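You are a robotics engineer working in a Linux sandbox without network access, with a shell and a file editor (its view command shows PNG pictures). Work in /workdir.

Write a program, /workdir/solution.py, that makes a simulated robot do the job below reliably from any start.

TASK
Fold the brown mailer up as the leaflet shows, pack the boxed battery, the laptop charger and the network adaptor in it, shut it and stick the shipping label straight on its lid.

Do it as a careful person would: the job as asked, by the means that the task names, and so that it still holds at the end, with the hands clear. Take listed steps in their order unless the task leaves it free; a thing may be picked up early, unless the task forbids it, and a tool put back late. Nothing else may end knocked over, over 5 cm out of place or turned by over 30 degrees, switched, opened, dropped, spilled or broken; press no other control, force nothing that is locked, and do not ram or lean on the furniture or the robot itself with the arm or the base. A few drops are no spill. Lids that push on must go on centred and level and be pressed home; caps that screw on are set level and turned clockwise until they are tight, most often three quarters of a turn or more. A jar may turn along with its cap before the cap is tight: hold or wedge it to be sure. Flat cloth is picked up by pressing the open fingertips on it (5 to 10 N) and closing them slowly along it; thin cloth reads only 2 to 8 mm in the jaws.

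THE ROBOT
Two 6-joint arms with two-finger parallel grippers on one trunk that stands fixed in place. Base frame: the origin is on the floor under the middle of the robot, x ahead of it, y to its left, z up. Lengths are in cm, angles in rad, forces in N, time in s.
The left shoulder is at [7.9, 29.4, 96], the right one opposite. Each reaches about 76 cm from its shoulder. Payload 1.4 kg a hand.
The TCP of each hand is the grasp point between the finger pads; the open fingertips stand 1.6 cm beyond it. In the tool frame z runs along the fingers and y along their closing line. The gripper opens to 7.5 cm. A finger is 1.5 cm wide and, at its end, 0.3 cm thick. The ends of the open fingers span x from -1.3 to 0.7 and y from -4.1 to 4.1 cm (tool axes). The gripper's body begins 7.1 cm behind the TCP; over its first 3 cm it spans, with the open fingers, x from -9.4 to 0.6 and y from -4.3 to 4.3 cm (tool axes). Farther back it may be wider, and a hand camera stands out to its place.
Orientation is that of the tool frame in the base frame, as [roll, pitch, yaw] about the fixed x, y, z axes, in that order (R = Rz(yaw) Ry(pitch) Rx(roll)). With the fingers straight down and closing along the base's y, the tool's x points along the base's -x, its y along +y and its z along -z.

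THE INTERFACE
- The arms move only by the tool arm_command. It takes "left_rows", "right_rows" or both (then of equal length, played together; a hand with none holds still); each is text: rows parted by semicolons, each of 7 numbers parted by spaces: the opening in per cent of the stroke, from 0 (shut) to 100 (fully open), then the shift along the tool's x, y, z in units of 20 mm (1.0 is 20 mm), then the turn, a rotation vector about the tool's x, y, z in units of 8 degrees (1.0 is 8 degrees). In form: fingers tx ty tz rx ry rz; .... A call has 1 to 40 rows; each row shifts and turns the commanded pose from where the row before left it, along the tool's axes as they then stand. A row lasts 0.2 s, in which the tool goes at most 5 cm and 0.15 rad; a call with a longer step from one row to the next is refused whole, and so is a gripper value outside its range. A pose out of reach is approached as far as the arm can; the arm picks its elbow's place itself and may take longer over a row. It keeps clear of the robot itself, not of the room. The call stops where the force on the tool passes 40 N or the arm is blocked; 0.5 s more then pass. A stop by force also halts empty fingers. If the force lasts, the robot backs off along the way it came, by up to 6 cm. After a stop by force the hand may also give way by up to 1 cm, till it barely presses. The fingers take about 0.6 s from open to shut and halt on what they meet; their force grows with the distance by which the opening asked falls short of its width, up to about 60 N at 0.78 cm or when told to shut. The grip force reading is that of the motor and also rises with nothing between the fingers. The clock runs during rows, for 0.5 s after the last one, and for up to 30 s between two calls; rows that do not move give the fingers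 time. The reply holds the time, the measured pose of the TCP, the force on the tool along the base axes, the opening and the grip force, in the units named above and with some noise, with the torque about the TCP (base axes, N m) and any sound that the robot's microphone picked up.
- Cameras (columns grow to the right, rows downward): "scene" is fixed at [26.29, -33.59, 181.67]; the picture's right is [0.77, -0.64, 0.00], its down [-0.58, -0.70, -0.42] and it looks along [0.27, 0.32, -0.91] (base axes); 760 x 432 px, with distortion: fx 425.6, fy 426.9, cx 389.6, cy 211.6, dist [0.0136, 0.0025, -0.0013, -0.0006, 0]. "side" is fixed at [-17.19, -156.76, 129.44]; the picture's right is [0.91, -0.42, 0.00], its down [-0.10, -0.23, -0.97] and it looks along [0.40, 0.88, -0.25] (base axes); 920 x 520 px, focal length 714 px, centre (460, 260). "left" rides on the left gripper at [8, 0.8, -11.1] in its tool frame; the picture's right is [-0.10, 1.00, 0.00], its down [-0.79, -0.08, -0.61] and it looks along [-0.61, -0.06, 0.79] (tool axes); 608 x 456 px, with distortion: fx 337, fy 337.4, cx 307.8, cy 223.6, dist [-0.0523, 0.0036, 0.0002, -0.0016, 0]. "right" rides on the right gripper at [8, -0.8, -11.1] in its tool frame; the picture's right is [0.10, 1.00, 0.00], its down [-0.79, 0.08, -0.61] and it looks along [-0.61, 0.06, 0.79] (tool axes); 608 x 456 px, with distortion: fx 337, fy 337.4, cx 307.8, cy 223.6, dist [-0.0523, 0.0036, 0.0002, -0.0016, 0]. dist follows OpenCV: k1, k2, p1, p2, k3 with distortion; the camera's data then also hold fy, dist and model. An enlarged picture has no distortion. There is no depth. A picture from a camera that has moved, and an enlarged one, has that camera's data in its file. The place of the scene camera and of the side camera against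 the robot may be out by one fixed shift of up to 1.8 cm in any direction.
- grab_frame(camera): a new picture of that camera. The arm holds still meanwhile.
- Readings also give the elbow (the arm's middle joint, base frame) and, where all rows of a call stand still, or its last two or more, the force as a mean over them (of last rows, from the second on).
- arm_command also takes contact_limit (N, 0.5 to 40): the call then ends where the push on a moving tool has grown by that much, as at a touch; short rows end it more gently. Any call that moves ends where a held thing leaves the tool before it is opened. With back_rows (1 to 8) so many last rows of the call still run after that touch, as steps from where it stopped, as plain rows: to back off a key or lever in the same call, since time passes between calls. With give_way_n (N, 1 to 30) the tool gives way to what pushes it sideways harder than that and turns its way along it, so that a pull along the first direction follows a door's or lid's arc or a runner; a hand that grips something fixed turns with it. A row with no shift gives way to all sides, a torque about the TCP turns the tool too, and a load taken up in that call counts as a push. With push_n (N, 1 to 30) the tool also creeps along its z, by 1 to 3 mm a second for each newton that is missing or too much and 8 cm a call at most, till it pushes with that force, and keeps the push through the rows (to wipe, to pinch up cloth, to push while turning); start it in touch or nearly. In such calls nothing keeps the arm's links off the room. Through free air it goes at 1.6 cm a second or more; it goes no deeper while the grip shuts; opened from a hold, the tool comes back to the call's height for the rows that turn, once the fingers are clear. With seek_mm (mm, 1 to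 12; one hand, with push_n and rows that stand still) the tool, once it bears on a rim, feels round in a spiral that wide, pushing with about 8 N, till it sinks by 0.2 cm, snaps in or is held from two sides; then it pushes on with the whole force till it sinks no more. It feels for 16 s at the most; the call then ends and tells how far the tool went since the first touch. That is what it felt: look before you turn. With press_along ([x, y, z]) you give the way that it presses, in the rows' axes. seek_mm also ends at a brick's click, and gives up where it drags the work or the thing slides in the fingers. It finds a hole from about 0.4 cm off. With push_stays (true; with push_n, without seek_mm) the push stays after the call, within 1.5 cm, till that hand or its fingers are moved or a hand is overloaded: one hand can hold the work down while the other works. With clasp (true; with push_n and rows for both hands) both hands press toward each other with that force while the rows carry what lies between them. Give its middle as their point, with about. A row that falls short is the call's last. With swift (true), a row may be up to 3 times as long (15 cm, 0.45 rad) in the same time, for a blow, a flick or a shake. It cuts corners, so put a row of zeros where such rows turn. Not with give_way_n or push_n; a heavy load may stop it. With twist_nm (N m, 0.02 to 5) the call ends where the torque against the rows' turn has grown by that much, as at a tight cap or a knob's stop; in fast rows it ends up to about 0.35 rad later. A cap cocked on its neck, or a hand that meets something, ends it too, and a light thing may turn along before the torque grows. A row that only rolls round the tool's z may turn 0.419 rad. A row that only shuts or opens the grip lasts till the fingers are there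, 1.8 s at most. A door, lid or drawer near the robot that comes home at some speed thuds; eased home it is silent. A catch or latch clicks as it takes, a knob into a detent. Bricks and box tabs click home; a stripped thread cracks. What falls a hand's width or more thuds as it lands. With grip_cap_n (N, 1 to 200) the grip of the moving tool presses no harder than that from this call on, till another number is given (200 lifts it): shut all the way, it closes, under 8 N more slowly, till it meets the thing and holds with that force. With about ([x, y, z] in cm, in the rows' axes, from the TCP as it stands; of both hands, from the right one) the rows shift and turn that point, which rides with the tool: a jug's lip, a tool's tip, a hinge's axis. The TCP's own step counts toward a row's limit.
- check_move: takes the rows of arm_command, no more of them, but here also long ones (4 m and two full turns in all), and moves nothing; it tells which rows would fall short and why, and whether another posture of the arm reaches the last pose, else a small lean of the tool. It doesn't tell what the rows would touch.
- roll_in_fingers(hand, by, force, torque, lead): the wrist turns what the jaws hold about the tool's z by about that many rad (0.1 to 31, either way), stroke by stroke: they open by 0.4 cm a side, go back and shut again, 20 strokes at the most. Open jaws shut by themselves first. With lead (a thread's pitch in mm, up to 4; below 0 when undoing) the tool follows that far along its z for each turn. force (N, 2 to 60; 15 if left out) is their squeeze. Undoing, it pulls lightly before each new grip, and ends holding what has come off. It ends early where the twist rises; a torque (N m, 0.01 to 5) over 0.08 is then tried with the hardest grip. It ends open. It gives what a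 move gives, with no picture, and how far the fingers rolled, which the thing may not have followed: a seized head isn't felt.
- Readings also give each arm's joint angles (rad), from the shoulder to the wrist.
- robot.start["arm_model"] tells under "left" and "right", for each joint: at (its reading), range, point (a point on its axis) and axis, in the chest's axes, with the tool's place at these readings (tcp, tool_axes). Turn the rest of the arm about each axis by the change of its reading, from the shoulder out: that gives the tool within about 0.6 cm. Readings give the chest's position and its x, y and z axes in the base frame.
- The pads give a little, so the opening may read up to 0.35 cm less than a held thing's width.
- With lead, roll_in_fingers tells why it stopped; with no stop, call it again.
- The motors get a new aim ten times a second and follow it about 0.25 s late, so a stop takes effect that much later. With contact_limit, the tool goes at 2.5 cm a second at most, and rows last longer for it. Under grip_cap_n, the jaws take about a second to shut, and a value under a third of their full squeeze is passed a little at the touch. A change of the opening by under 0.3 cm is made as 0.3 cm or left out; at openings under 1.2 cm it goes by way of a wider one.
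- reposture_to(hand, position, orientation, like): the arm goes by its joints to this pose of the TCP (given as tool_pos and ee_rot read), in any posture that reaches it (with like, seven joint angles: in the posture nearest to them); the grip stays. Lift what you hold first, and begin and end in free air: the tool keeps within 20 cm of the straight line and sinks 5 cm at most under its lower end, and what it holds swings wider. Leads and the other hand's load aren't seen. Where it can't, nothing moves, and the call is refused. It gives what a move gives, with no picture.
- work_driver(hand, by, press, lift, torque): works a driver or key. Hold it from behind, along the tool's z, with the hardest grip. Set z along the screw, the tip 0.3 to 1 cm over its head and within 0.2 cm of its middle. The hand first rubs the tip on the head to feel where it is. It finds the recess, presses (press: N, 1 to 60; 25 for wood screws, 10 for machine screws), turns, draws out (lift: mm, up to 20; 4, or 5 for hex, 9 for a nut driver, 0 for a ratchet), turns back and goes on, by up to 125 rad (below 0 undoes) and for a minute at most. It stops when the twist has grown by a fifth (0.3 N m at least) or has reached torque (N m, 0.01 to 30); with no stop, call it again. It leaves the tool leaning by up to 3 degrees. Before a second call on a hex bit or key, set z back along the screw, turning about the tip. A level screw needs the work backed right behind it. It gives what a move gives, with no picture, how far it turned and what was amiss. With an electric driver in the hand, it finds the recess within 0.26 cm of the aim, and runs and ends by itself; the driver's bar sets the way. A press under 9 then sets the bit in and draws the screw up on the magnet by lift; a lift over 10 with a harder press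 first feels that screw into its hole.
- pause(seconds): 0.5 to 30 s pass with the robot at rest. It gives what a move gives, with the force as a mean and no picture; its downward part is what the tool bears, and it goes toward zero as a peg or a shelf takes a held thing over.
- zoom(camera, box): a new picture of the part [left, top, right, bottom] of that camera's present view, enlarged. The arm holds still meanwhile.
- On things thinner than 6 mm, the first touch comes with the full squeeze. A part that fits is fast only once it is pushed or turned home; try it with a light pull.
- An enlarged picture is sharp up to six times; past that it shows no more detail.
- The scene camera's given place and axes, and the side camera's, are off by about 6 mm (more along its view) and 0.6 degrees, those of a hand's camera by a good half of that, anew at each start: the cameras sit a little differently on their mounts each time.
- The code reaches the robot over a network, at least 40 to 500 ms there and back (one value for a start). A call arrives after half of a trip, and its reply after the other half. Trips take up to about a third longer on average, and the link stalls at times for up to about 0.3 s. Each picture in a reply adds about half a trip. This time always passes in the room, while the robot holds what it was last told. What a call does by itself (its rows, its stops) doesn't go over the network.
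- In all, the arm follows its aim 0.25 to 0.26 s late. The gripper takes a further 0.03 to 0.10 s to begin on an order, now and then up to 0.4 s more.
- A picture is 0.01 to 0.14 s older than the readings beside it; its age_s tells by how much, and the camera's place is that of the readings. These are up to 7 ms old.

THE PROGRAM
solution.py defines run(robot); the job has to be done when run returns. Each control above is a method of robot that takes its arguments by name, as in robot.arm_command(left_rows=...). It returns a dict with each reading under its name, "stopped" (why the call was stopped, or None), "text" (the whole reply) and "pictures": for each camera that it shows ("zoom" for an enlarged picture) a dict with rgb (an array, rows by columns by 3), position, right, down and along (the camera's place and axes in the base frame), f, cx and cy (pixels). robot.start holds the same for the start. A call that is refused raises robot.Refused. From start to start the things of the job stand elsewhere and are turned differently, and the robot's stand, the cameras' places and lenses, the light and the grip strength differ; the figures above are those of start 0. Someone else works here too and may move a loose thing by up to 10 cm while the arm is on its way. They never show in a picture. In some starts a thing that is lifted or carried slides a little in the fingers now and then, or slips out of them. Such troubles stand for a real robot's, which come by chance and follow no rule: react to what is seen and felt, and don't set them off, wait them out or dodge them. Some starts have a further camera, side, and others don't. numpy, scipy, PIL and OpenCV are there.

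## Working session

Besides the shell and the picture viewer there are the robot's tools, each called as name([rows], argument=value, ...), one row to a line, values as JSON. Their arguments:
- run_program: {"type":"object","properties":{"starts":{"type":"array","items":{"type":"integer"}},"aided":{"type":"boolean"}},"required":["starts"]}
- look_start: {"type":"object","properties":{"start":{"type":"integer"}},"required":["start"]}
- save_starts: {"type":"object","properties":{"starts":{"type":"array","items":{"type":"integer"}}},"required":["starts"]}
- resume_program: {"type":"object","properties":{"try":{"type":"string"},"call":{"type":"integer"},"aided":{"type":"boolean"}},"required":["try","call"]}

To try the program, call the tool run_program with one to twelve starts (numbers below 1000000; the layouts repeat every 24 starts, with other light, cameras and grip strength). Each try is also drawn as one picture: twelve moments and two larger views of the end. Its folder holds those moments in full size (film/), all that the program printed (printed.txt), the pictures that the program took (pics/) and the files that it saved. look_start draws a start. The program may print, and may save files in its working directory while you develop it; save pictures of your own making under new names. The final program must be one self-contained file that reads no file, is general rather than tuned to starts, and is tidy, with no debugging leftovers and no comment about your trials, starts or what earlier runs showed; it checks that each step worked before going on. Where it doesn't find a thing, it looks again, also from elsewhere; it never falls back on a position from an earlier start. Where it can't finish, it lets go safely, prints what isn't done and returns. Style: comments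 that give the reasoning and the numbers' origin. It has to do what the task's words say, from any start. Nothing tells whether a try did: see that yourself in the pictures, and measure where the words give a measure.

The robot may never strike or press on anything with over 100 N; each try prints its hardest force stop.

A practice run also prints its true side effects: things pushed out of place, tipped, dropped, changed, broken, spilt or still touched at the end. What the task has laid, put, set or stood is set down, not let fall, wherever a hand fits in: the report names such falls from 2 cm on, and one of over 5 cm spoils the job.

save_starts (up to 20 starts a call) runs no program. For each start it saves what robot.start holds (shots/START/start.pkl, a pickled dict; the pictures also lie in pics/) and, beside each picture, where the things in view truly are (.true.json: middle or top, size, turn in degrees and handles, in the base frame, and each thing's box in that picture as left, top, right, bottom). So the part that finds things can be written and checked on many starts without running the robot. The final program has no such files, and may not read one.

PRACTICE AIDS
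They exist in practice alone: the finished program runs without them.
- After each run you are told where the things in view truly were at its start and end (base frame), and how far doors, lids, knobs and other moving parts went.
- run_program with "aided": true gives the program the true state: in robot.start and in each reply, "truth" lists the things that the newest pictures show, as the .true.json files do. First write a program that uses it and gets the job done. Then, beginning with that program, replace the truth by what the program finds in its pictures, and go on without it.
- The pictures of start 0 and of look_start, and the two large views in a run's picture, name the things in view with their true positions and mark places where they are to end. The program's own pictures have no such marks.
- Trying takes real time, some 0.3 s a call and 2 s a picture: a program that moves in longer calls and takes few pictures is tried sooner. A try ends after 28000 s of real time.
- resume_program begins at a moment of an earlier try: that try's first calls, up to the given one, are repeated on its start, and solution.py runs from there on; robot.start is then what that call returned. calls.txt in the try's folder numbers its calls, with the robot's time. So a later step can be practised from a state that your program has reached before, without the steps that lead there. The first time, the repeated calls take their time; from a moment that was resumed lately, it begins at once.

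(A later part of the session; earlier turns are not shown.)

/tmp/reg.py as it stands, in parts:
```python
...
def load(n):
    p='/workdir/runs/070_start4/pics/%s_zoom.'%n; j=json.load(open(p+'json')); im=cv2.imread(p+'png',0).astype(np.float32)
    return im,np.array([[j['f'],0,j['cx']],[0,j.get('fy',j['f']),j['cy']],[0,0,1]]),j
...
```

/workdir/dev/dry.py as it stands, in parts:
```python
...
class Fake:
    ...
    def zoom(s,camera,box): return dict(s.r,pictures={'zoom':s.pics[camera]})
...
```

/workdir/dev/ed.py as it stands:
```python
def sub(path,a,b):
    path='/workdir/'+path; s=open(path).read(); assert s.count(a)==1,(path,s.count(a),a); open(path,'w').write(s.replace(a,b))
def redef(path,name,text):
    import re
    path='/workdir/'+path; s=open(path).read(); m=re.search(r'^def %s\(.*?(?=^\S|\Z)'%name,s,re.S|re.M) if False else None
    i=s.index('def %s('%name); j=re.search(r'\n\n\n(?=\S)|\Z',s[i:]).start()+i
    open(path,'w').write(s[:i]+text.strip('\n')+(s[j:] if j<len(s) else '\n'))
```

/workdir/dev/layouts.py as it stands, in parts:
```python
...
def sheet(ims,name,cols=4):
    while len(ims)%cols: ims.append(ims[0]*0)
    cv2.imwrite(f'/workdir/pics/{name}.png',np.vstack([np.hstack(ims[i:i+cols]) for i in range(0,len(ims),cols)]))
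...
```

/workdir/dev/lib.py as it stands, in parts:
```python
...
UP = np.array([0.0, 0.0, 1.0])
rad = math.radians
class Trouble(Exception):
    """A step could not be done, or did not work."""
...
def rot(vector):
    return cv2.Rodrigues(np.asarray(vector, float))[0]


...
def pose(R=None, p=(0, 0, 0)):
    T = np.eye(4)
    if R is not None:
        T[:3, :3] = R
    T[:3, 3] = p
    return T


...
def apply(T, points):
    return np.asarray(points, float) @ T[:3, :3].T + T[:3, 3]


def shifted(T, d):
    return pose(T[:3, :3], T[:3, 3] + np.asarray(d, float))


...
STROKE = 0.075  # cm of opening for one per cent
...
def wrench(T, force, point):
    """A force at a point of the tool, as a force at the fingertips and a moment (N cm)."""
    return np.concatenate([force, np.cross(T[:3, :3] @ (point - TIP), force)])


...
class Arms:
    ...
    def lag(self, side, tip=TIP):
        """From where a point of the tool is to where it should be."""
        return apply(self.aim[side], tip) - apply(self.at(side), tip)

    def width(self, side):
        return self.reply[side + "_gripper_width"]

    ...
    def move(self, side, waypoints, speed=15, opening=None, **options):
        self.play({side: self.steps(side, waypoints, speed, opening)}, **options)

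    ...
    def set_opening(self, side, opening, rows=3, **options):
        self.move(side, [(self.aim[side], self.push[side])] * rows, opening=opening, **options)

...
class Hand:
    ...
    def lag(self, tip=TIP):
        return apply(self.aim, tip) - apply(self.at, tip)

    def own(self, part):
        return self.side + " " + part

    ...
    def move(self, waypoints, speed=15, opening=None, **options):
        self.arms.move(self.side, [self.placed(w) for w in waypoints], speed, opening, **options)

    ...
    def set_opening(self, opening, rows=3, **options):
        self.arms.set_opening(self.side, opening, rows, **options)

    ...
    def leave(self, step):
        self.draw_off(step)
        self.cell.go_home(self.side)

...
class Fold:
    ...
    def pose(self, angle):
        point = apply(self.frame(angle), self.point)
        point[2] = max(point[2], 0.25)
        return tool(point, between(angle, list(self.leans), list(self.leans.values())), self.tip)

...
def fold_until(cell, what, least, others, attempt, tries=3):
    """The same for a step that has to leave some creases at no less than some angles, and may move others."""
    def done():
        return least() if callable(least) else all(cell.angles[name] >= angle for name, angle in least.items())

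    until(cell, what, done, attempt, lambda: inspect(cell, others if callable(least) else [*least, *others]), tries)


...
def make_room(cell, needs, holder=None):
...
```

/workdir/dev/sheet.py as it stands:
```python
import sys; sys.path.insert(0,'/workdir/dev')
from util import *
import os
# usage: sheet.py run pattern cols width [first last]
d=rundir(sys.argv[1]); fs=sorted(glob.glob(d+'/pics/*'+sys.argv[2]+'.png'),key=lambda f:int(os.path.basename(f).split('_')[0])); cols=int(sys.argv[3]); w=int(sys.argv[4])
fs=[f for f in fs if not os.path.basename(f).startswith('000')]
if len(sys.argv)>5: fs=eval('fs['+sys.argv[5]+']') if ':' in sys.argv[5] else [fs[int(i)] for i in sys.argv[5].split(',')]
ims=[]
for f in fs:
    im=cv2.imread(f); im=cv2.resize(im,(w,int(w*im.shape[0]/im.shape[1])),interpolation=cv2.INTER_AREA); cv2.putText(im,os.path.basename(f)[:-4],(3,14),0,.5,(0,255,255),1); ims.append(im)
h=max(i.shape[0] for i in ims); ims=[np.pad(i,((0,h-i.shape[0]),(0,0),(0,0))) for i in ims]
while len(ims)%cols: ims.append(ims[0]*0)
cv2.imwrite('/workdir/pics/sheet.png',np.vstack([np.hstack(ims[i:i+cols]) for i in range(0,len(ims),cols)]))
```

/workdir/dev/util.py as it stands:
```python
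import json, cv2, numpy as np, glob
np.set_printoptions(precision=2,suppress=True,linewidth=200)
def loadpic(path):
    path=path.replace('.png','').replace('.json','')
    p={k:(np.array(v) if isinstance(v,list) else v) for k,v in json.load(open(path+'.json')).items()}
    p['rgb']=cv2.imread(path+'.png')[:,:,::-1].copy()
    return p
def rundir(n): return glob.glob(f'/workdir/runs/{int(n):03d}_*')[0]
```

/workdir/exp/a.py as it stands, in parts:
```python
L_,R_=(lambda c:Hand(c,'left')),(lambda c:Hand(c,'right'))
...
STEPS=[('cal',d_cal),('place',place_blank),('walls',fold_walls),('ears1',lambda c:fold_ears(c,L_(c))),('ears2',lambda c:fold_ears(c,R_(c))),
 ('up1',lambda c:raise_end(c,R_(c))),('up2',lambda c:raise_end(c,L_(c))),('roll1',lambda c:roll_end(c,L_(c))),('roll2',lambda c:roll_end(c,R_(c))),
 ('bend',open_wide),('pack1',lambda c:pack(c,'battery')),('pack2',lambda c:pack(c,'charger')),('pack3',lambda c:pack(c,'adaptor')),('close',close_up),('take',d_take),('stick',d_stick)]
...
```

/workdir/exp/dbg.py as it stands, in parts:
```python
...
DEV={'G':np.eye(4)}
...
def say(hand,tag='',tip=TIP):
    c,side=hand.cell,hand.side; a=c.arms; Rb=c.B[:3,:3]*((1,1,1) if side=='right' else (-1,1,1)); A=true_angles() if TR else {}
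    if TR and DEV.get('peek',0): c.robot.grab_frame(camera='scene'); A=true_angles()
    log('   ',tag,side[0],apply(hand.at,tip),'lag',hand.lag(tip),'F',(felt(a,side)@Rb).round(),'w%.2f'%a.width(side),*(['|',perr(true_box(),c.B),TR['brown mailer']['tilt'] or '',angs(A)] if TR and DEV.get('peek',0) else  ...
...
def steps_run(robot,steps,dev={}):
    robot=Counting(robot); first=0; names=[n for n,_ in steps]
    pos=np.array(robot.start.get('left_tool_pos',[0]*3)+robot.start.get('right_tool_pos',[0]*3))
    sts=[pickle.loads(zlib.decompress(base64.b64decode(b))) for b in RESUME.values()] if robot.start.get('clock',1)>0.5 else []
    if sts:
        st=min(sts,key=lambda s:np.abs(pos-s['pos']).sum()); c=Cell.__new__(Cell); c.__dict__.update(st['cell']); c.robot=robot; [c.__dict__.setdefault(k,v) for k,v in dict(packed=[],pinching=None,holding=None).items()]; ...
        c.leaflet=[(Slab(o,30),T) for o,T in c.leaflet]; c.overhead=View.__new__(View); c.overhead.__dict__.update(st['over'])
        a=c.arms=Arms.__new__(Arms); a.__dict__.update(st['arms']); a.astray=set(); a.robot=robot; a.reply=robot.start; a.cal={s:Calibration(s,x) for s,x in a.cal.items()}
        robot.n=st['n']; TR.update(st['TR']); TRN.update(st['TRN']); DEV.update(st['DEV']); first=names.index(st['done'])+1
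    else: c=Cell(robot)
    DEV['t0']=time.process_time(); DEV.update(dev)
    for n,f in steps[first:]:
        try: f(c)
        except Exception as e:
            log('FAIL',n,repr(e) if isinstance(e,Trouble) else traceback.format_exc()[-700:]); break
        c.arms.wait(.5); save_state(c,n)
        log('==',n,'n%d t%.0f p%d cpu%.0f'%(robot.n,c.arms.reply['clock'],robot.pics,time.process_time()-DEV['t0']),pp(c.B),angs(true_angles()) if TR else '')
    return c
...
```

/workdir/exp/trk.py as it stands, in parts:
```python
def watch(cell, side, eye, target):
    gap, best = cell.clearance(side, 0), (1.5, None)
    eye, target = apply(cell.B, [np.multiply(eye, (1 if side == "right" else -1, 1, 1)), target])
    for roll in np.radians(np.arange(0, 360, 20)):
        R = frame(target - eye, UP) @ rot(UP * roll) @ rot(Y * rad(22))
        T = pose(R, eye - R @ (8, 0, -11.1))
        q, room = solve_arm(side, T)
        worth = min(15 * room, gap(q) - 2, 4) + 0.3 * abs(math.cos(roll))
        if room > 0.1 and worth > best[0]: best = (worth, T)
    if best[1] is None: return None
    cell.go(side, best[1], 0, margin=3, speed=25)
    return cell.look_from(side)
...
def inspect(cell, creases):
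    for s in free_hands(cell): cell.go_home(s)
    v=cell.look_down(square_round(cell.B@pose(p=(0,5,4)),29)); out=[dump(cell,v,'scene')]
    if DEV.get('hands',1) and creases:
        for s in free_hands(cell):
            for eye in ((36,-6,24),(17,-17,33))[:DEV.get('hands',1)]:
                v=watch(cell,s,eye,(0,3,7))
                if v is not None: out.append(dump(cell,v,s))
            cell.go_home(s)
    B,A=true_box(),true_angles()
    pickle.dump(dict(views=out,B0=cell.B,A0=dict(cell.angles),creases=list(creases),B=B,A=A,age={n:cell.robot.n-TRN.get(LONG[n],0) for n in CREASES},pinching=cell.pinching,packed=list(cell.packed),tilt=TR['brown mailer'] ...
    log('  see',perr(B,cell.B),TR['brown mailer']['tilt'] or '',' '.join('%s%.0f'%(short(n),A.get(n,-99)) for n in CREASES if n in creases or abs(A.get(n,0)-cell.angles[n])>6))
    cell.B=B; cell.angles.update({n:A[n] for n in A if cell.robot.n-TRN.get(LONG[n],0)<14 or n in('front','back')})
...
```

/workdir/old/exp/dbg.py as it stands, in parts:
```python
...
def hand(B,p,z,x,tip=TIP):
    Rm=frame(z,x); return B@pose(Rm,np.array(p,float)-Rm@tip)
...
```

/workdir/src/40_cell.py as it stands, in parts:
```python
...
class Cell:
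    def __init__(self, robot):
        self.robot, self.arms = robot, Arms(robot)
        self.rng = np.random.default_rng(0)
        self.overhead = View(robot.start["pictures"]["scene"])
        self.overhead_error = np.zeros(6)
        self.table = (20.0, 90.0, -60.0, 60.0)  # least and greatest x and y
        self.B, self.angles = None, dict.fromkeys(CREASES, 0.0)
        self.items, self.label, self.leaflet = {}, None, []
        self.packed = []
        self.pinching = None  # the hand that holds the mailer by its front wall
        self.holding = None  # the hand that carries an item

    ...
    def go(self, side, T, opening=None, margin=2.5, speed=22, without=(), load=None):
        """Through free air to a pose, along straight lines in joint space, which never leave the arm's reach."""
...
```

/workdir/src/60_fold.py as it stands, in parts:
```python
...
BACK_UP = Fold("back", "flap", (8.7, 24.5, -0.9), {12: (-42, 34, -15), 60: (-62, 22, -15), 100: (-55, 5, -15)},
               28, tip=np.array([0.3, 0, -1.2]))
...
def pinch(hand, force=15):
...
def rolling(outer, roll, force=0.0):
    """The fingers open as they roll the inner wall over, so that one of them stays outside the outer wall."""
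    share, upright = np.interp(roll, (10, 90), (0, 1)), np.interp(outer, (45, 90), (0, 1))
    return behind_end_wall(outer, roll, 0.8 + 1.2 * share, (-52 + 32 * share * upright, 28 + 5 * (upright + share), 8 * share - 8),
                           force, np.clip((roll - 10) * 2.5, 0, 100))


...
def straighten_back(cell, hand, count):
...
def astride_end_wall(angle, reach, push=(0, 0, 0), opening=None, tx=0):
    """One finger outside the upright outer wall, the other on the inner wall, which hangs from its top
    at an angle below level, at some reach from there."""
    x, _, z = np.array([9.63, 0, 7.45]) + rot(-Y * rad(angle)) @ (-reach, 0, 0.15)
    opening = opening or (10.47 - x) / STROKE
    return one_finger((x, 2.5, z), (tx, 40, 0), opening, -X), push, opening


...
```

resume_program(try="094_start3", call=337, aided=true)

```text
start 3: the program ran to its end; ended at 1059 s after 140 calls; force stops 1, the hardest at 40 N; side effects: sp box front is still touched; picture: runs/110_start3/film.png
truly, at the start (base frame, cm): brown mailer middle [42.4, 2.2, 74.1], turned -100.0 degrees; boxed battery middle [56.8, 42.6, 74.8], turned 141.0 degrees; brown mailer inside top [42.8, 2.2, 74.3], turned -100.0 degrees; laptop charger middle [62.3, 25.4, 75.1], turned -168.0 degrees; network adaptor middle [37.4, -32.0, 74.8], turned 8.0 degrees; shipping label middle [46.8, -37.3, 81.5], turned -77.0 degrees; brown mailer right front ear middle [32.1, -8.3, 74.1], turned to -0.0 degrees (shut 90.0, open 0.0); brown mailer front wall middle [34.0, 3.7, 74.1], turned to -0.0 degrees (shut 90.0, open 0.0); brown mailer right outer wall middle [40.1, -11.6, 74.1], turned to -0.0 degrees (shut 90.0, open 0.0); brown mailer right wall top middle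 [39.4, -15.5, 74.1], turned to 0.0 degrees (shut 90.0, open 0.0); brown mailer right inner wall middle [38.8, -19.3, 74.1], turned to 0.0 degrees (shut 90.0, open 0.0); brown mailer right back ear middle [48.7, -11.1, 74.1], turned to 0.0 degrees (shut 90.0, open 0.0); brown mailer left front ear middle [36.2, 15.6, 74.1], turned to -0.0 degrees (shut 90.0, open 0.0); brown mailer back wall middle [50.9, 0.8, 74.1], turned to -0.0 degrees (shut 90.0, open 0.0); brown mailer left inner wall middle [46.1, 23.8, 74.1], turned to 0.0 degrees (shut 90.0, open 0.0); brown mailer left outer wall middle [44.8, 16.0, 74.1], turned to -0.0 degrees (shut 90.0, open 0.0)
truly, at the end (base frame, cm): brown mailer middle [39.9, -0.2, 74.2], turned -89.0 degrees; boxed battery middle [59.0, 52.7, 74.8], turned 179.0 degrees; brown mailer inside top [40.3, -0.2, 74.3], turned -89.0 degrees; laptop charger middle [62.3, 25.4, 75.1], turned -168.0 degrees; network adaptor middle [37.4, -32.0, 74.8], turned 8.0 degrees; shipping label middle [46.8, -37.3, 81.5], turned -77.0 degrees; brown mailer left front ear middle [37.0, 9.8, 77.7], turned to 89.5 degrees (shut 90.0, open 0.0); brown mailer left inner wall middle [39.8, 9.5, 78.1], turned to 106.0 degrees (shut 90.0, open 0.0); brown mailer left wall top middle [39.8, 9.8, 81.6], turned to 73.3 degrees (shut 90.0, open 0.0); brown mailer left outer wall middle [39.8, 10.2, 77.8], turned to 89.8 degrees (shut 90.0, open 0.0); brown mailer front wall middle [35.0, -0.3, 77.8], turned to 89.1 degrees (shut 90.0, open 0.0); brown mailer left back ear middle [45.0, 9.9, 78.2], turned to 89.3 degrees (shut 90.0, open 0.0); brown mailer back wall middle [47.0, -0.1, 77.1], turned to 52.9 degrees (shut 90.0, open 0.0); brown mailer right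 front ear middle [37.3, -10.2, 77.7], turned to 89.4 degrees (shut 90.0, open 0.0); brown mailer right inner wall middle [40.1, -9.8, 77.9], turned to 91.5 degrees (shut 90.0, open 0.0); brown mailer right wall top middle [40.1, -10.2, 81.5], turned to 87.9 degrees (shut 90.0, open 0.0)
truly, parts that move: brown mailer right front ear turns from 90 (shut) to 0 (open) degrees: -0 at the start, -8.2 to 148.1 on the way, 89.4 at the end; brown mailer front wall turns from 90 (shut) to 0 (open) degrees: -0 at the start, -0.4 to 140.5 on the way, 89.1 at the end; brown mailer right outer wall turns from 90 (shut) to 0 (open) degrees: -0 at the start, -0 to 90 on the way, 89.6 at the end; brown mailer right wall top turns from 90 (shut) to 0 (open) degrees: 0 at the start, -0.3 to 88 on the way, 87.9 at the end; brown mailer right inner wall turns from 90 (shut) to 0 (open) degrees: 0 at the start, -0.2 to 110.8 on the way, 91.5 at the end; brown mailer right back ear turns from 90 (shut) to 0 (open) degrees: 0 at the start, -27.5 to 126.4 on the way, 89.2 at the end; brown mailer left front ear turns from 90 (shut) to 0 (open) degrees: -0 at the start, -8.2 to 154.6 on the way, 89.5 at the end; brown mailer back wall turns from 90 (shut) to 0 (open) degrees: -0 at the start, -0 to 148.1 on the way, 52.9 at the end
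```

```bash
cd /workdir; dev/log 150
```

```text
## 110_start3
 place 40.4 12.4 -95 -> 40.5 0.0 -89 3.0
 see -0.4 0.3 -0.0 
 place 40.8 0.4 -89 -> 40.8 0.4 -89 3.0
 apex l [8.8 4.1 19.9] lag [-0.1 -0.3 -0.2] F [0 -2 -1] w0.08
 see 0.0 0.0 0.0 b83 l1 ro32
 shut l [9.6 2.4 2.8] lag [0.4 0.1 -0.2] F [0 1 -2] w1.76
 again lock the left wall the end wall is not between the fingers
 see 0.2 0.2 0.0 b74 lo90 lt73 li106
== roll1 n383 t856 p9 cpu2 41.0 0.2 -89 f88 b74 lfe89 rfe85 lbe89 rbe72 lo90 ro32 lt73 li106
 place 41.0 0.2 -89 -> 40.5 12.5 -96 2.7
 see 0.2 -0.2 -0.0 
 place 40.3 12.3 -96 -> 40.3 12.3 -96 2.8
 apex r [9 4.8 19.6] lag [-0.3 -1.1 0.1] F [0 -2 -0] w0.00
 see 0.0 0.0 0.0 b75 l6
 shut r [9.9 3 3.6] lag [0 -0.5 -1.1] F [-1 1 -4] w0.84
 415 heard: click
 locked 28 r [10.3 2.1 1.3] lag [-0.4 0.4 0.9] F [1 4 -23] w0.94
 see -0.0 0.2 0.0 b74 ro90 rt88 ri91
== roll2 n429 t956 p16 cpu4 40.5 12.3 -96 f88 b74 l6 lfe89 rfe89 lbe89 rbe89 lo90 ro90 lt73 rt88 li106 ri91
 place 40.5 12.3 -96 -> 40.5 0.0 -89 3.0
 see -0.3 -0.5 1.0 
 place 40.0 0.3 -88 -> 40.0 0.3 -88 3.0
 apex r [7.5 10.1 11.5] lag [-0.5 0.6 1.6] F [0 1 -0] w0.00
 see 0.0 0.0 0.0 b63 l3
 apex r [7.6 10.9 10.6] lag [-0.6 0.6 1.6] F [0 0 -1] w0.00
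 see 0.0 0.0 0.0 b57 l3
 apex r [7.6 11 9.2] lag [-0.6 1 2.1] F [-0 1 -1] w0.00
 see 0.0 0.0 0.0 b53 l3
FAIL bend Trouble('could not open the lid')
```

```bash
cd /workdir; sed -n '155,326p' src/60_fold.py; cat src/20_mailer.py
```

```text
# ---------------------------------------------------------------------------
# Leaflet steps 3 to 5: ears, outer walls, inner walls. One hand holds the
# mailer by its front wall, which also keeps that wall upright.
# ---------------------------------------------------------------------------
def on_front_wall(angle):
    return tool(on_panel("front", (6, -9.1, 0), {"front": angle}), rot(X * rad(90 - angle)) @ axes(-20, 0, 90))


def pinch(hand, force=15):
    cell = hand.cell
    if cell.pinching == hand.side:
        return
    unpinch(cell)
    T = on_front_wall(cell.angles["front"])
    hand.go(shifted(T, (1, -0.5, 6)), 55, margin=1.5)
    hand.move([T], 10)
    hand.set_opening(0, 4, grip_cap_n=200)
    cell.pinching = hand.side
    if not 0.1 < cell.arms.width(hand.side) < 0.5:
        raise Trouble("the front wall is not between the fingers")
    hand.move([(on_front_wall(88), -force * UP)])
    cell.angles["front"] = 88


def unpinch(cell):
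    if cell.pinching:
        hand, cell.pinching = Hand(cell, cell.pinching), None
        hand.move([hand.aim])
        hand.set_opening(45)
        hand.leave((1, -0.5, 6))
        inspect(cell, ["front"])


def ear_fold(wall, angles):
    y, lean = (-6.8, (-58, 15, -10)) if wall == "front" else (6.8, (-55, 35, -30))
    return Fold("right %s ear" % wall, "right %s ear" % wall, (13.1, y, -0.6), {0: lean}, 9,
                {name: angles[name] for name in ("front", "back")})


def fold_ear(cell, hand, wall, count):
    pinch(hand.other)
    name = hand.own(wall + " ear")
    fold, first = ear_fold(wall, cell.angles), min(cell.angles[name] - 25, 45)
    hand.go(shifted(fold.pose(first), (3, 0, 1)), 0, margin=1.5)
    hand.move(fold.sweep((first, 0), (first + 45, 1), (90, 1)), 6)
    # The back wall is not held, and leans back under the push.
    fold.rest["back"] = min(fold.rest["back"], 70)
    hand.move(fold.sweep((90, 1), (138, 1 + 0.5 * count)), 6)
    cell.arms.wait(3)
    say(hand, "apex")
    hand.move(fold.sweep((138, 1), (65, 0)), 10)
    cell.angles[name] = 78
    hand.draw_off((6, 0, 3))


def fold_ears(cell, hand):
    least = {hand.own(wall + " ear"): 60 for wall in ("front", "back")}

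    def attempt(count):
        for wall in ("front", "back"):
            if cell.angles[hand.own(wall + " ear")] < 60:
                fold_ear(cell, hand, wall, count)
        cell.go_home(hand.side)

    make_room(cell, end_needs(hand.side), hand.other.side)
    fold_until(cell, "fold in the %s ears" % hand.side, least, ["back"], attempt)


def behind_end_wall(outer, roll, y, lean=(-52, 20, -8), force=0.0, opening=0):
    """The inner finger on the outside of the inner wall, near its end; roll is the bend of the two top creases."""
    F = panel_frames({"right outer": outer, "right top": roll / 2, "right inner": roll / 2})["right inner"]
    point = apply(F, (np.interp(roll, (10, 60), (23.3, 22.6)), y, -0.5))
    point[2] = max(point[2], 0.5)
    return one_finger(point, lean, opening, -X), F[:3, 2] * force, opening


def rolling(outer, roll, force=0.0):
    """The fingers open as they roll the inner wall over, so that one of them stays outside the outer wall."""
    share, upright = np.interp(roll, (10, 90), (0, 1)), np.interp(outer, (45, 90), (0, 1))
    return behind_end_wall(outer, roll, 0.8 + 1.2 * share, (-52 + 32 * share * upright, 28 + 5 * (upright + share), 8 * share - 8),
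                           force, np.clip((roll - 10) * 2.5, 0, 100))


def raise_end_wall(cell, hand, count):
    """The holding hand lifts the whole mailer a little, so that a finger gets under the flat wall."""
    holder, under = hand.other, behind_end_wall(0, 0, -2)[0]
    pinch(holder)
    hand.go(shifted(under, (4, 0, 3)), 0, margin=1.5)
    hand.move([shifted(under, X * 4)], 8)
    held = holder.aim
    holder.move([held, shifted(held, UP * (3.8 + count))], 6)
    hand.move([under], 10)
    holder.move([held, (held, -15 * UP)], 5)
    say(hand, "under")
    hand.move([behind_end_wall(a, 0, -2, force=1.3) for a in range(5, 96, 10)], 8)
    cell.arms.wait(2)
    say(hand, "apex")
    hand.move([behind_end_wall(a, 0, -2) for a in range(85, 24, -10)])
    cell.angles[hand.own("outer")] = 36
    hand.leave((4, 0, 1))


def straighten_back(cell, hand, count):
    pinch(hand.other)
    angle = get_behind_lid(cell, hand)
    hand.move(BACK_UP.sweep((angle, 0), (96 + 8 * count, 0.6)))
    say(hand, "apex", BACK_UP.tip)
    hand.move(BACK_UP.sweep((96, 0.5), (72, 0)))
    cell.angles["back"] = 80
    hand.leave(X * 10)


def astride_end_wall(angle, reach, push=(0, 0, 0), opening=None, tx=0):
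    """One finger outside the upright outer wall, the other on the inner wall, which hangs from its top
    at an angle below level, at some reach from there."""
    x, _, z = np.array([9.63, 0, 7.45]) + rot(-Y * rad(angle)) @ (-reach, 0, 0.15)
    opening = opening or (10.47 - x) / STROKE
    return one_finger((x, 2.5, z), (tx, 40, 0), opening, -X), push, opening


def roll_end_wall(cell, hand, count):
    pinch(hand.other)
    # After a first go the wall stands partly rolled.
    first = max(cell.angles[hand.own("outer")] - 22, 8)
    rolled = np.clip(cell.angles[hand.own("top")] + cell.angles[hand.own("inner")] - 15, 0, 100)
    start, _, opening = rolling(first, rolled)
    hand.go(shifted(start, (4, 0, 0.5) if rolled < 30 else start[:3, 2] * -4), opening, margin=1.5)
    hand.move([rolling(a, rolled) for a in np.linspace(first, max(first, 40), 4)]
              + [rolling(a, max(rolled, 5), 1.3) for a in range(55, 96, 10)], 10)
    hand.move([rolling(90, roll, 2.5) for roll in np.linspace(max(rolled, 10), 100, 10)], 6)
    hand.move([astride_end_wall(*row) for row in (
        (15, 4.5, (0, 0, -3), 80, -10), (25, 4.4, (-1, 0, -4), 67), (45, 4.6, (-2, 0, -4)),
        (58, 5, (-2, 0, -3)), (70, 5, (-1, 0, -2)), (80, 4.9), (90, 4.9))], 3)
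    hand.set_opening(0, 4)
    shut = cell.arms.width(hand.side)
    say(hand, "shut")
    if not 0.5 < shut < 1.6 or np.linalg.norm(hand.lag()) > 2:
        raise Trouble("the end wall is not between the fingers")
    # The tab drops into its slot once the wall's top is pressed down (by the palm) and the walls are squeezed.
    T = astride_end_wall(90, 5.2)[0]
    hand.move([T] * 3, opening=22)
    cell.arms.clicked, snug = False, (shut + 0.06) / STROKE
    for force, opening in ((5, 22), (5, snug), (28, snug), (28, 22), (28, shut / STROKE), (28, 22), (32, snug), (32, snug - 2)):
        hand.move([(T, wrench(T, -force * UP, np.array([0.3, 0, -7.0])))] * 2, opening=opening)
        if cell.arms.clicked:
            break
    say(hand, "locked %s" % force)
    hand.set_opening(22)
    hand.move([T])
    hand.set_opening(40, 2)
    cell.angles.update({hand.own(part): 90 for part in ("outer", "top", "inner", "front ear", "back ear")}, back=87)
    hand.leave(T[:3, 2] * -9)


def end_needs(side):
    return [(OTHER[side], on_front_wall(88))] + [(side, T) for T in (
        shifted(ear_fold("front", UPRIGHT).pose(-25), (3, 0, 1)), shifted(ear_fold("back", UPRIGHT).pose(-25), (3, 0, 1)),
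        shifted(behind_end_wall(0, 0, -2)[0], X * 4), shifted(rolling(15, 0)[0], X * 4), astride_end_wall(90, 5)[0])]


def raise_end(cell, hand):
    make_room(cell, end_needs(hand.side), hand.other.side)
    fold_until(cell, "raise the %s wall" % hand.side, {hand.own("outer"): 18}, ["back"], lambda n: raise_end_wall(cell, hand, n))


def roll_end(cell, hand):
    leaning = [(hand.side, T) for T in (shifted(BACK_UP.pose(50), X * 7), BACK_UP.pose(100)) if cell.angles["back"] < 76]
    make_room(cell, end_needs(hand.side) + leaning, hand.other.side)
    if leaning:
        fold_until(cell, "straighten the back wall", dict(back=72), ["lid"], lambda n: straighten_back(cell, hand, n))
    fold_until(cell, "lock the %s wall" % hand.side, {hand.own("outer"): 84, hand.own("inner"): 70},
               [hand.own("top"), "back"], lambda n: roll_end_wall(cell, hand, n))


# ---------------------------------------------------------------------------
# The mailer. Its own frame lies on the table under the middle of its bottom
# panel: X along its length, Y from the front wall to the lid, Z up. Outlines
# are those of the flat die-cut blank, measured in enlarged pictures.
# ---------------------------------------------------------------------------
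TABLE_Z = 74.0
BOARD = 0.3


def mirrored(points):
    return [(-x, y) for x, y in points[::-1]]


def both_halves(points):
    return points + mirrored(points)


def die_line():
    """name -> (parent, point on the crease, its axis, outline); a positive turn folds a panel up."""
    panels = {
        "bottom": (None, (0, 0), (0, 0), both_halves([(10.32, -4.9), (10.32, 4.9)])),
        "front": ("bottom", (0, -4.9), (-1, 0), both_halves([(9.98, -12.12), (9.98, -4.9)])),
        "back": ("bottom", (0, 4.9), (1, 0), both_halves([(9.98, 4.9), (9.98, 12.2)])),
        "lid": ("back", (0, 12.2), (1, 0), both_halves([(9.22, 12.2), (9.22, 21.68)])),
        "flap": ("lid", (0, 21.68), (1, 0), both_halves(
            [(8.68, 21.68), (8.68, 26.15), (8.52, 26.98), (8.05, 27.67), (7.33, 28.14), (6.5, 28.3)])),
    }
    ear = [(9.98, 5.23), (13.94, 5.23), (14.35, 5.64), (14.35, 10.36), (11.87, 11.83), (9.98, 11.98)]
    ends = {
        "front ear": ("front", 9.98, [(x, -y) for x, y in ear[::-1]]),
        "back ear": ("back", 9.98, ear),
        "outer": ("bottom", 10.32, [(10.32, -4.9), (10.8, -5.02), (17.62, -5.02), (17.62, 5.02),
                                    (10.8, 5.02), (10.32, 4.9)]),
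        "top": ("outer", 17.62, [(17.62, -4.62), (18.31, -4.62), (18.31, 4.62), (17.62, 4.62)]),
        "inner": ("top", 18.31, [(18.31, -4.62), (25.22, -4.32), (25.22, 4.32), (18.31, 4.62)]),
        "wing": ("lid", 9.22, [(9.22, 12.46), (10.24, 12.56), (11.28, 12.93), (12.34, 13.47), (13.4, 14.27),
                               (14.42, 15.23), (15.48, 16.48), (15.48, 18.77), (9.22, 21.0)]),
    }
    for name, (parent, x, outline) in ends.items():
        for side, s in (("left", -1), ("right", 1)):
            up = parent if parent in panels else side + " " + parent
            panels[side + " " + name] = (up, (s * x, 0), (0, -s), outline if s > 0 else mirrored(outline))
    return panels


PANELS = die_line()
CREASES = [name for name in PANELS if name != "bottom"]
SLABS = {name: Slab(panel[3], BOARD) for name, panel in PANELS.items()}


def panel_frames(angles):
    """Where each panel's flat coordinates lie in the mailer's frame, for crease angles in degrees."""
    frames = {"bottom": pose(p=(0, 0, BOARD / 2))}
    for name in CREASES:
        parent, point, axis, _ = PANELS[name]
        frames[name] = frames[parent] @ about(np.array([*point, 0.0]), np.array([*axis, 0.0]) * rad(angles.get(name, 0)))
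    return frames


def mailer_parts(B, angles):
    return [(SLABS[name], B @ T) for name, T in panel_frames(angles).items()]


# ---------------------------------------------------------------------------
# The other things; each has its frame under its middle
# ---------------------------------------------------------------------------
ITEM_SIZES = {"battery": (16.4, 5.6, 1.7), "charger": (9.2, 4.4, 2.3), "adaptor": (6.6, 2.6, 1.6)}
ITEM_SLABS = {name: block(*size) for name, size in ITEM_SIZES.items()}
# The label's frame lies in its middle; it juts out from the feeder toward -Y, as far as the peel edge.
LABEL = block(7.6, 7.6, 0.04)
FEEDER = block(12.0, 11.8, 7.5)
LABEL_Z = TABLE_Z + 7.5


def item_parts(name, T):
    return [(ITEM_SLABS[name], T @ pose(p=UP * ITEM_SIZES[name][2] / 2))]


def feeder_parts(L):
    return [(FEEDER, L @ pose(p=(0, 4.5, -3.75))), (LABEL, L)]
```

```bash
cd /workdir; grep -n "def roll\|def bend\|def lidback\|def lock" old/exp/*.py; python3 dev/sheet.py 110 zoom 4 400 0:8
```

```text
old/exp/base.py:148:def roll(R,side):
old/exp/base.py:169:def roll1(R): roll(R,'left')
old/exp/base.py:170:def roll2(R): unpinch(R,'right'); pinch(R,'left'); roll(R,'right'); unpinch(R,'left'); B,V=box(R); shot(R,B,'scene',(0,0,5),20); say(R,B,'right','end')
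old/exp/pack.py:37:def bend(R):
```

View /workdir/pics/sheet.png

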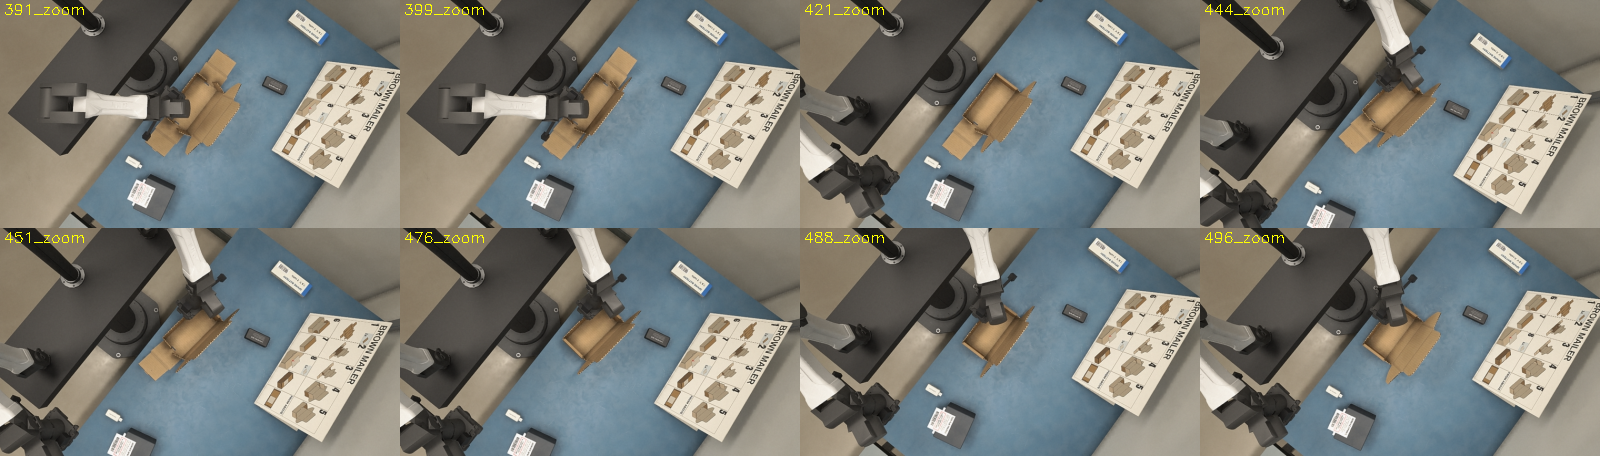

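```bash
cd /workdir; sed -n '128,170p' old/exp/base.py | cut -c1-330; sed -n '30,48p' old/exp/pack.py | cut -c1-330; ls runs/110_start3/*.pkl; cat > dev/ins.py <<'E'
from util import *; import pickle,sys,glob
fs=[f for a in sys.argv[2:] for f in sorted(glob.glob('/workdir/runs/%s'%a))]; W=int(sys.argv[1]); ims=[]
for f in fs:
    d=pickle.load(open(f,'rb'))
    for v in d.get('views',[d.get('view')]):
        if v['cam']=='scene' and 'views' in d and len(d['views'])>1: continue
        im=cv2.imdecode(v['pic']['rgb'],1)[...,::-1]; im=cv2.resize(im,(W,W*3//4),interpolation=cv2.INTER_AREA).copy(); cv2.putText(im,f[-8:-4]+v['cam'][0],(3,14),0,.5,(0,255,255),1); ims.append(im)
n=max(1,1600//W); n=min(n,len(ims)); ims+=[ims[0]*0]*(-len(ims)%n)
cv2.imwrite('/workdir/pics/sheet.png',np.vstack([np.hstack(ims[i:i+n]) for i in range(0,len(ims),n)]))
E
dev/py dev/ins.py 400 '110_start3/ins_038*' '110_start3/ins_042*' 2>&1 | tail -3; cat dev/py
```

```text
        if y>0: P.rest={**w,'back':70}
        P.go(90,138,speed=6); wait(R,3); say(R,B,side,138)
        P.go(138,70,1,0,10); R.move(side,[shifted(R.aim(side),V(k*6,0,3))]); say(R,B,side,'off')
def ears1(R): pinch(R,'right'); ears(R,'left')
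def ears2(R): unpinch(R,'right'); pinch(R,'left'); ears(R,'right')
def upright(R,side):
    k=SG[side]; B,V=box(R); P=lidpush(R,side,B); T=P.at(52,0)[0]
    R.move(side,[H(B,M(k,(25,2,19)),O(k,-50,15,-10)),shifted(T,V(k*9,0,0)),T],grip=0); P.go(52,96,0,.6,15); say(R,B,side,'upright',P.tip); P.go(96,72,.5,0,15)
    R.move(side,[shifted(R.aim(side),V(k*10,0,0)),H(B,M(k,(26,0,16)),O(k,-52,20,-8))]); say(R,B,side,'rest')
def wallat(B,side,o,t,op,key,f=1.,Y=-1.2):
    k=SG[side]; F=panel_frames({side+' outer':o,side+' top':t/2,side+' inner':t/2})[side+' inner']; p=apply(F,(k*np.interp(t,(10,60),(23.3,22.6)),Y,-.5)); p[2]=max(p[2],.5); Rm=O(k,*key)
    return H(B,p,Rm,np.array([0,-op*.0375*k*np.sign(Rm[0,1]),1.6])),B[:3,:3]@F[:3,2]*f,op
def side_up(R,side):
    k=SG[side]; o=other(side); B,V=box(R); T=R.aim(o); k0=(-52,20,-8); T0=wallat(B,side,0,0,0,k0,Y=-2)[0]
    R.move(side,[shifted(T0,V(k*5,0,5)),shifted(T0,V(k*5,0,0))],grip=0)
    R.move(o,[T,shifted(T,(0,0,3.8))],speed=6); say(R,B,o,'lifted')
    R.move(side,[T0],speed=10)
    R.move(o,[T,(T,V(0,0,-15))],speed=5); B,V=box(R)
    R.move(side,[wallat(B,side,a,0,0,k0,1.3,-2) for a in range(5,96,10)],speed=8); wait(R,2); say(R,B,side,95)
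    R.move(side,[wallat(B,side,a,0,0,k0,0,-2) for a in range(85,34,-10)],speed=15); R.move(side,[H(B,M(k,(27,-2,12)),O(k,*k0))]); say(R,B,side,'off')
def roll(R,side):
    k=SG[side]; B,V=box(R); Y=2.5
    T0=wallat(B,side,12,0,0,(-52,28,-8),0,.8)[0]; R.move(side,[shifted(T0,V(k*7,-2,9)),shifted(T0,V(k*5,0,0)),T0],grip=0)
    R.move(side,[wallat(B,side,a,0,0,(-52,28,-8),0,.8) for a in (20,30,40)]+[wallat(B,side,a,5,0,(-52,28+(a-45)/10,-8),1.3,.8) for a in range(55,96,10)],speed=10)
    KEY=lambda t:(np.interp(t,(10,90),(-52,-20)),np.interp(t,(10,90),(33,38)),np.interp(t,(10,90),(-8,0)))
    R.move(side,[wallat(B,side,90,t,min(100,(t-10)*2.5),KEY(t),2.5,np.interp(t,(10,90),(.8,2))) for t in range(10,101,10)],speed=6)
    def at(phi,r,F,w=None,tx=0):
        X=9.63-r*np.cos(rad(phi))-.15*np.sin(rad(phi)); z=7.45-r*np.sin(rad(phi))+.15*np.cos(rad(phi)); w=10.47-X if w is None else w
        Rm=O(k,tx,40,0); return H(B,(k*X,Y,z),Rm,np.array([0,-w/2*k*np.sign(Rm[0,1]),1.6])),V(k*F[0],0,F[1]),w/.075
    R.move(side,[at(15,4.5,(0,-3),6,-10),at(25,4.4,(-1,-4),5)]+[at(*a) for a in ((45,4.6,(-2,-4)),(58,5.,(-2,-3)),(70,5.,(-1,-2)),(80,4.9,(0,0)))],speed=3)
    T=at(90,4.9,(0,0))[0]
    R.move(side,[T]*4,grip=0); w0=R.reply[side+'_gripper_width']; say(R,B,side,'shut '+wg(R,side))
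    T=at(90,5.2,(0,0))[0]; W=lambda f: wrench(T,V(0,0,-f),np.array([.3,0,-7.]))
    R.move(side,[T]*3,grip=22); HEARD.clear()
    for f,g in ((5,22),(5,.06),(28,.06),(28,22),(28,0),(28,22),(32,.1),(32,-.1)):
        R.move(side,[(T,W(f))]*2,grip=g if g>1 else (w0+g)/.075); print(f,g,wg(R,side),tab(R,side))
        if HEARD: break
    R.move(side,[(T,W(f))]*3,grip=22); print(tab(R,side)); R.move(side,[T]); R.move(side,[T]*2,grip=40)
    R.move(side,[shifted(T,T[:3,2]*-9),park(B,k)]); say(R,B,side,'away')
def up1(R): side_up(R,'right')
def up2(R): unpinch(R,'left'); pinch(R,'right'); side_up(R,'left'); upright(R,'left')
def roll1(R): roll(R,'left')
def roll2(R): unpinch(R,'right'); pinch(R,'left'); roll(R,'right'); unpinch(R,'left'); B,V=box(R); shot(R,B,'scene',(0,0,5),20); say(R,B,'right','end')
    thing(R,name); w=R.reply[side+'_gripper_width']; Q=R.aim(side)
    R.move(side,[Q]*3,grip=(size[1]+.35)/.075); say(R,B,side,'open '+wg(R,side))
    R.move(side,[shifted(Q,UP*9+V(0,-.5,0))],speed=6); R.move(side,[park(B,k)]); thing(R,name); say(R,B,side,'end')
def leanlid(R,side,l):
    B,V=box(R); C=B@pose(p=(0,5.03,7.45)); T=H(B,(SG[side]*7.8,5.05,11.5),O(SG[side],-52,-1,-90)); a0=R.mem.get('lean',0)
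    R.move(side,[(C@pose(rot([rad(a),0,0]))@inv(C)@T,V(0,0,-8)) for a in np.linspace(a0,l,5)[1:]],speed=6); R.mem['lean']=l; say(R,B,side,'lean')

def bend(R):
    pinch(R,'left',lean=0); B,V=box(R); P=Push(R,'right',B,'lid','lid',(7,20.2,.55),{0:(-46,52,63)},-24,rest=UPR); T=P.at(15,0)[0]
    R.move('right',[shifted(T,V(5,-5,2)),T],grip=0); P.go(15,0,0,0); P.go(0,-30,0,1); say(R,B,'right',-30); P.go(-30,-48,1,1.2); wait(R,3); say(R,B,'right',-48)
    P.go(-48,-5,1,0,12); R.move('right',[shifted(R.aim('right'),V(5,-6,2)),park(B,1)]); say(R,B,'right','off'); unpinch(R,'left')
def pack1(R): pack(R,'boxed battery')
def pack2(R): pack(R,'laptop charger')
def pack3(R): pack(R,'network adaptor'); B,V=box(R); shot(R,B,'scene',(0,0,5),20)
def run(robot): SHOW[:]=['lid','flap','back wall']; steps_run(robot,[roll2,bend,pack1,pack2,pack3])
runs/110_start3/ins_0340.pkl
runs/110_start3/ins_0354.pkl
runs/110_start3/ins_0382.pkl
runs/110_start3/ins_0390.pkl
runs/110_start3/ins_0404.pkl
runs/110_start3/ins_0428.pkl
runs/110_start3/ins_0432.pkl
runs/110_start3/ins_0447.pkl
runs/110_start3/ins_0462.pkl
runs/110_start3/ins_0477.pkl
runs/110_start3/state_roll1.pkl
runs/110_start3/state_roll2.pkl
#!/bin/bash
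OMP_NUM_THREADS=1 OPENBLAS_NUM_THREADS=1 PYTHONPATH=/workdir/dev:$PYTHONPATH exec python3 "$@"
```

View /workdir/pics/sheet.png

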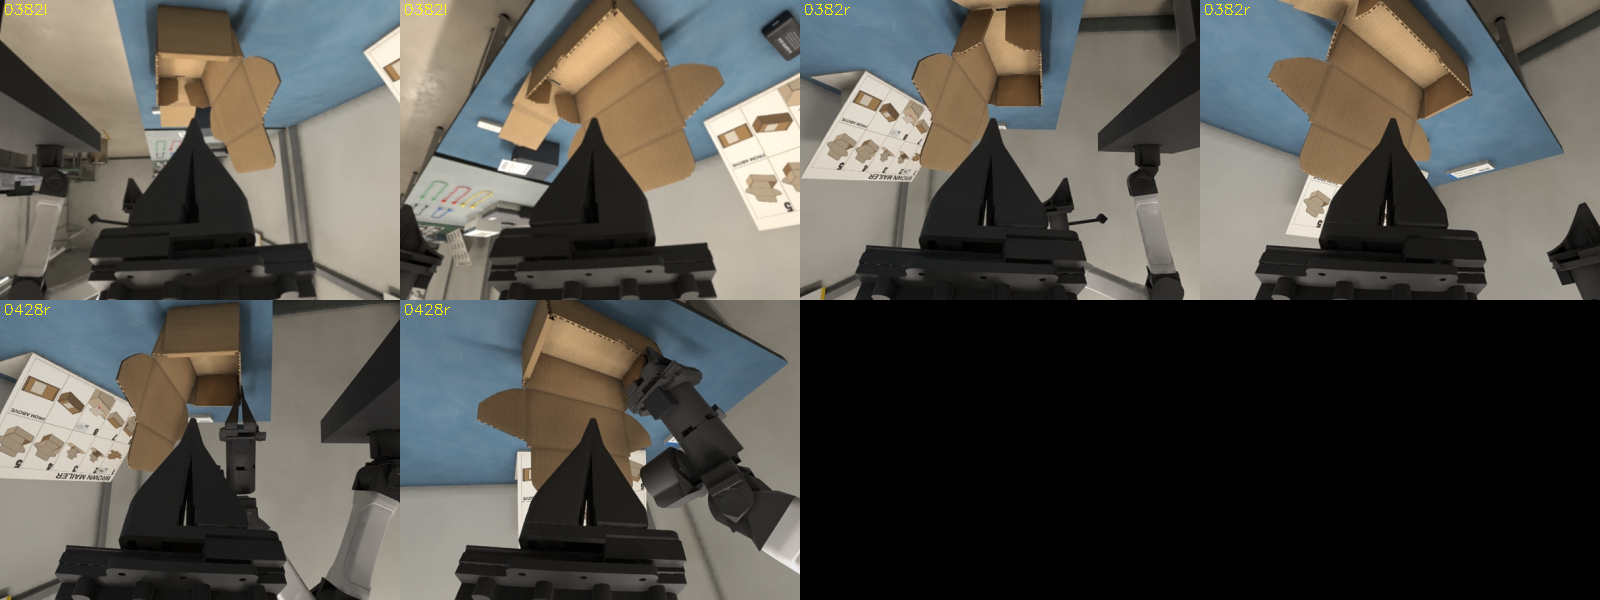

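```bash
cd /workdir; grep -l "away" runs/0[5-9]*/printed.txt | tail -8 | while read f; do echo "## $f"; grep -E "^ *(rest|upright|shut|away|end|-48|off|heard)|click" $f | cut -c1-210 | head -9; done
```

```text
(no output)
```

```bash
cd /workdir; grep -l " away\|^away" runs/0[4-9]*/*.txt | tail -12; f=$(grep -l "away" runs/0[4-9]*/log.txt | tail -3); for g in $f; do echo "## $g"; grep -E "rest|upright|shut|away|end|-48|off|click" $g | sed 's/  */ /g' | cut -c1-230 | head -12; done
```

```text
runs/040_start4/log.txt
runs/046_start4/log.txt
runs/047_start4/log.txt
runs/048_start4/log.txt
runs/049_start4/log.txt
runs/050_start4/log.txt
runs/051_start4/log.txt
runs/052_start4/log.txt
runs/053_start4/log.txt
runs/054_start4/log.txt
## runs/052_start4/log.txt
away l t=347 [-21.9 -4.9 16. ] err [0.1 0.1 0. ] F [ 0. -0. 0.1] | 41.8 1.0 74.2 -91.0 0 | bw=80 liw~107 low~90 lwt=70 row=34
## runs/053_start4/log.txt
shut w0.84 g52 90.3/68.8/111.3 X9.69 z0.29
 SOUND 145 ['heard: click']
away l t=364 [-22. -5.4 15.9] err [ 0. -0.4 -0.1] F [ 0.5 0.9 -0.2] | 42.0 1.1 74.2 -91.0 0 | bw=87 liw~89 low~90 lwt~90 row=29
## runs/054_start4/log.txt
shut w0.84 g52 l t=308 [-10. 2.9 3.4] err [-0. 0.4 0.8] F [ 1. 2.9 -4.9] | 41.8 1.0 74.1 -91.0 0 | bw~81 liw=112 low=90 lwt=68 row=34
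 SOUND 127 ['heard: click']
away l t=325 [-22.1 -5.2 15.8] err [-0.1 -0.2 -0.2] F [0. 0. 0.6] | 41.8 1.0 74.2 -91.0 0 | bw=86 liw~92 low~90 lwt~87 row=26
shut w0.84 g52 r t=354 [10.1 2.5 3.3] err [ 0.1 -0. 0.8] F [-1.5 3.9 -6.2] | 41.9 1.0 74.1 -91.0 0 | bw~88 liw=92 low=90 lwt=87 riw=110 row=90 rwt=70
 SOUND 145 ['heard: click']
away r t=379 [22.1 -5.2 15.9] err [ 0.1 -0.2 -0.1] F [ 0. -0.1 0.6] | 41.9 1.1 74.2 -91.0 0 | bw=89 liw=92 low=90 lwt=87 riw~85 row~90 rwt~94
end r t=385 [22. -5.2 15.9] err [ 0. -0.1 -0.1] F [-0.1 -0.1 0.3] | 41.9 1.0 74.1 -91.0 0 | bw~89 liw=92 low=90 lwt=87 riw=85 row=90 rwt=94
```

```bash
cd /workdir/dev; cat > /tmp/e.py <<'E'
from ed import *
redef('src/60_fold.py','roll_end_wall','''
def roll_end_wall(cell, hand):
    # After a first go the wall stands partly rolled.
    first = max(cell.angles[hand.own("outer")] - 22, 8)
    rolled = np.clip(cell.angles[hand.own("top")] + cell.angles[hand.own("inner")] - 15, 0, 100)
    start, _, opening = rolling(first, rolled)
    hand.go(shifted(start, (4, 0, 0.5) if rolled < 30 else start[:3, 2] * -4), opening, margin=1.5)
    hand.move([rolling(a, rolled) for a in np.linspace(first, max(first, 40), 4)]
              + [rolling(a, max(rolled, 5), 1.3) for a in range(55, 96, 10)], 10)
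    say(hand, "up")
    hand.move([rolling(90, roll, 2.5) for roll in np.linspace(max(rolled, 10), 100, 10)], 6)
    say(hand, "rolled")
    hand.move([astride_end_wall(*row) for row in (
        (15, 4.5, (0, 0, -3), 80, -10), (25, 4.4, (-1, 0, -4), 67), (45, 4.6, (-2, 0, -4)),
        (58, 5, (-2, 0, -3)), (70, 5, (-1, 0, -2)), (80, 4.9), (90, 4.9))], 3)


def lock_end_wall(cell, hand, count):
    pinch(hand.other)
    T = astride_end_wall(90, 5.2)[0]
    # A wall that is down but not locked stays where it is by friction.
    if cell.angles[hand.own("outer")] > 80 and cell.angles[hand.own("top")] + cell.angles[hand.own("inner")] > 160:
        hand.go(T @ pose(p=-UP * 9), 40, margin=1.5)
        hand.move([T], 6)
    else:
        roll_end_wall(cell, hand)
    hand.set_opening(0, 4)
    shut = cell.arms.width(hand.side)
    say(hand, "shut")
    if DEV.get("peek"): cell.robot.zoom(camera=hand.side, box=[150, 60, 460, 300])
    if not 0.5 < shut < 1.6 or np.linalg.norm(hand.lag()) > 2:
        raise Trouble("the end wall is not between the fingers")
    # The tab drops into its slot once the wall's top is pressed down (by the palm) and the walls are squeezed.
    hand.move([T] * 3, opening=22)
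    cell.arms.clicked, snug = False, (shut + 0.06) / STROKE
    for force, opening in ((5, 22), (5, snug), (28, snug), (28, 22), (28, shut / STROKE), (28, 22), (32, snug), (32, snug - 2)):
        hand.move([(T, wrench(T, -force * UP, np.array([0.3, 0, -7.0])))] * 2, opening=opening)
        if cell.arms.clicked:
            cell.locked.append(hand.side)
            break
    say(hand, "locked %s" % force)
    hand.set_opening(22)
    hand.move([T])
    hand.set_opening(40, 2)
    cell.angles.update({hand.own(part): 90 for part in ("outer", "top", "inner", "front ear", "back ear")})
    hand.leave(T[:3, 2] * -9)
''')
sub('src/60_fold.py','''    fold_until(cell, "lock the %s wall" % hand.side, {hand.own("outer"): 84, hand.own("inner"): 70},
               [hand.own("top"), "back"], lambda n: roll_end_wall(cell, hand, n))''','''    fold_until(cell, "lock the %s wall" % hand.side, lambda: hand.side in cell.locked and cell.angles[hand.own("outer")] > 80,
               [*map(hand.own, ("outer", "top", "inner")), "back"], lambda n: lock_end_wall(cell, hand, n), 4)''')
sub('src/40_cell.py','''        self.packed = []
''','''        self.locked, self.packed = [], []  # the end walls that have clicked home, and the items in the mailer
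''')
sub('exp/dbg.py','dict(packed=[],','dict(packed=[],locked=[],')
sub('exp/trk.py','for eye in ((36,-6,24),(17,-17,33))','for eye in ((40,-6,26),(18,-19,36))')
sub('exp/trk.py','v=watch(cell,s,eye,(0,3,7))','v=watch(cell,s,eye,(3,2,6))')
sub('exp/trk.py','eye, target = apply(cell.B, [np.multiply(eye, (1 if side == "right" else -1, 1, 1)), target])','eye, target = apply(cell.B, np.multiply([eye, target], (1 if side == "right" else -1, 1, 1)))')
sub('exp/trk.py','rot(Y * rad(22))','rot(Y * rad(30))')
E
PYTHONPATH=. python3 /tmp/e.py; cd ..; cat > exp/r.py <<'E'
def d_str(c):
    h=R_(c); make_room(c,[(h.side,T) for T in (shifted(BACK_UP.pose(50),X*7),BACK_UP.pose(100))],'left')
    straighten_back(c,h,0); inspect(c,['back','lid'])
STEPS.insert(9,('str',d_str))
def run(robot): steps_run(robot,STEPS[:11],dict(hands=0,peek=1))
E
python3 build.py exp/dbg.py exp/trk.py exp/a.py exp/r.py 94.3:up2
```

```text
resume 094_start3 call 337
```

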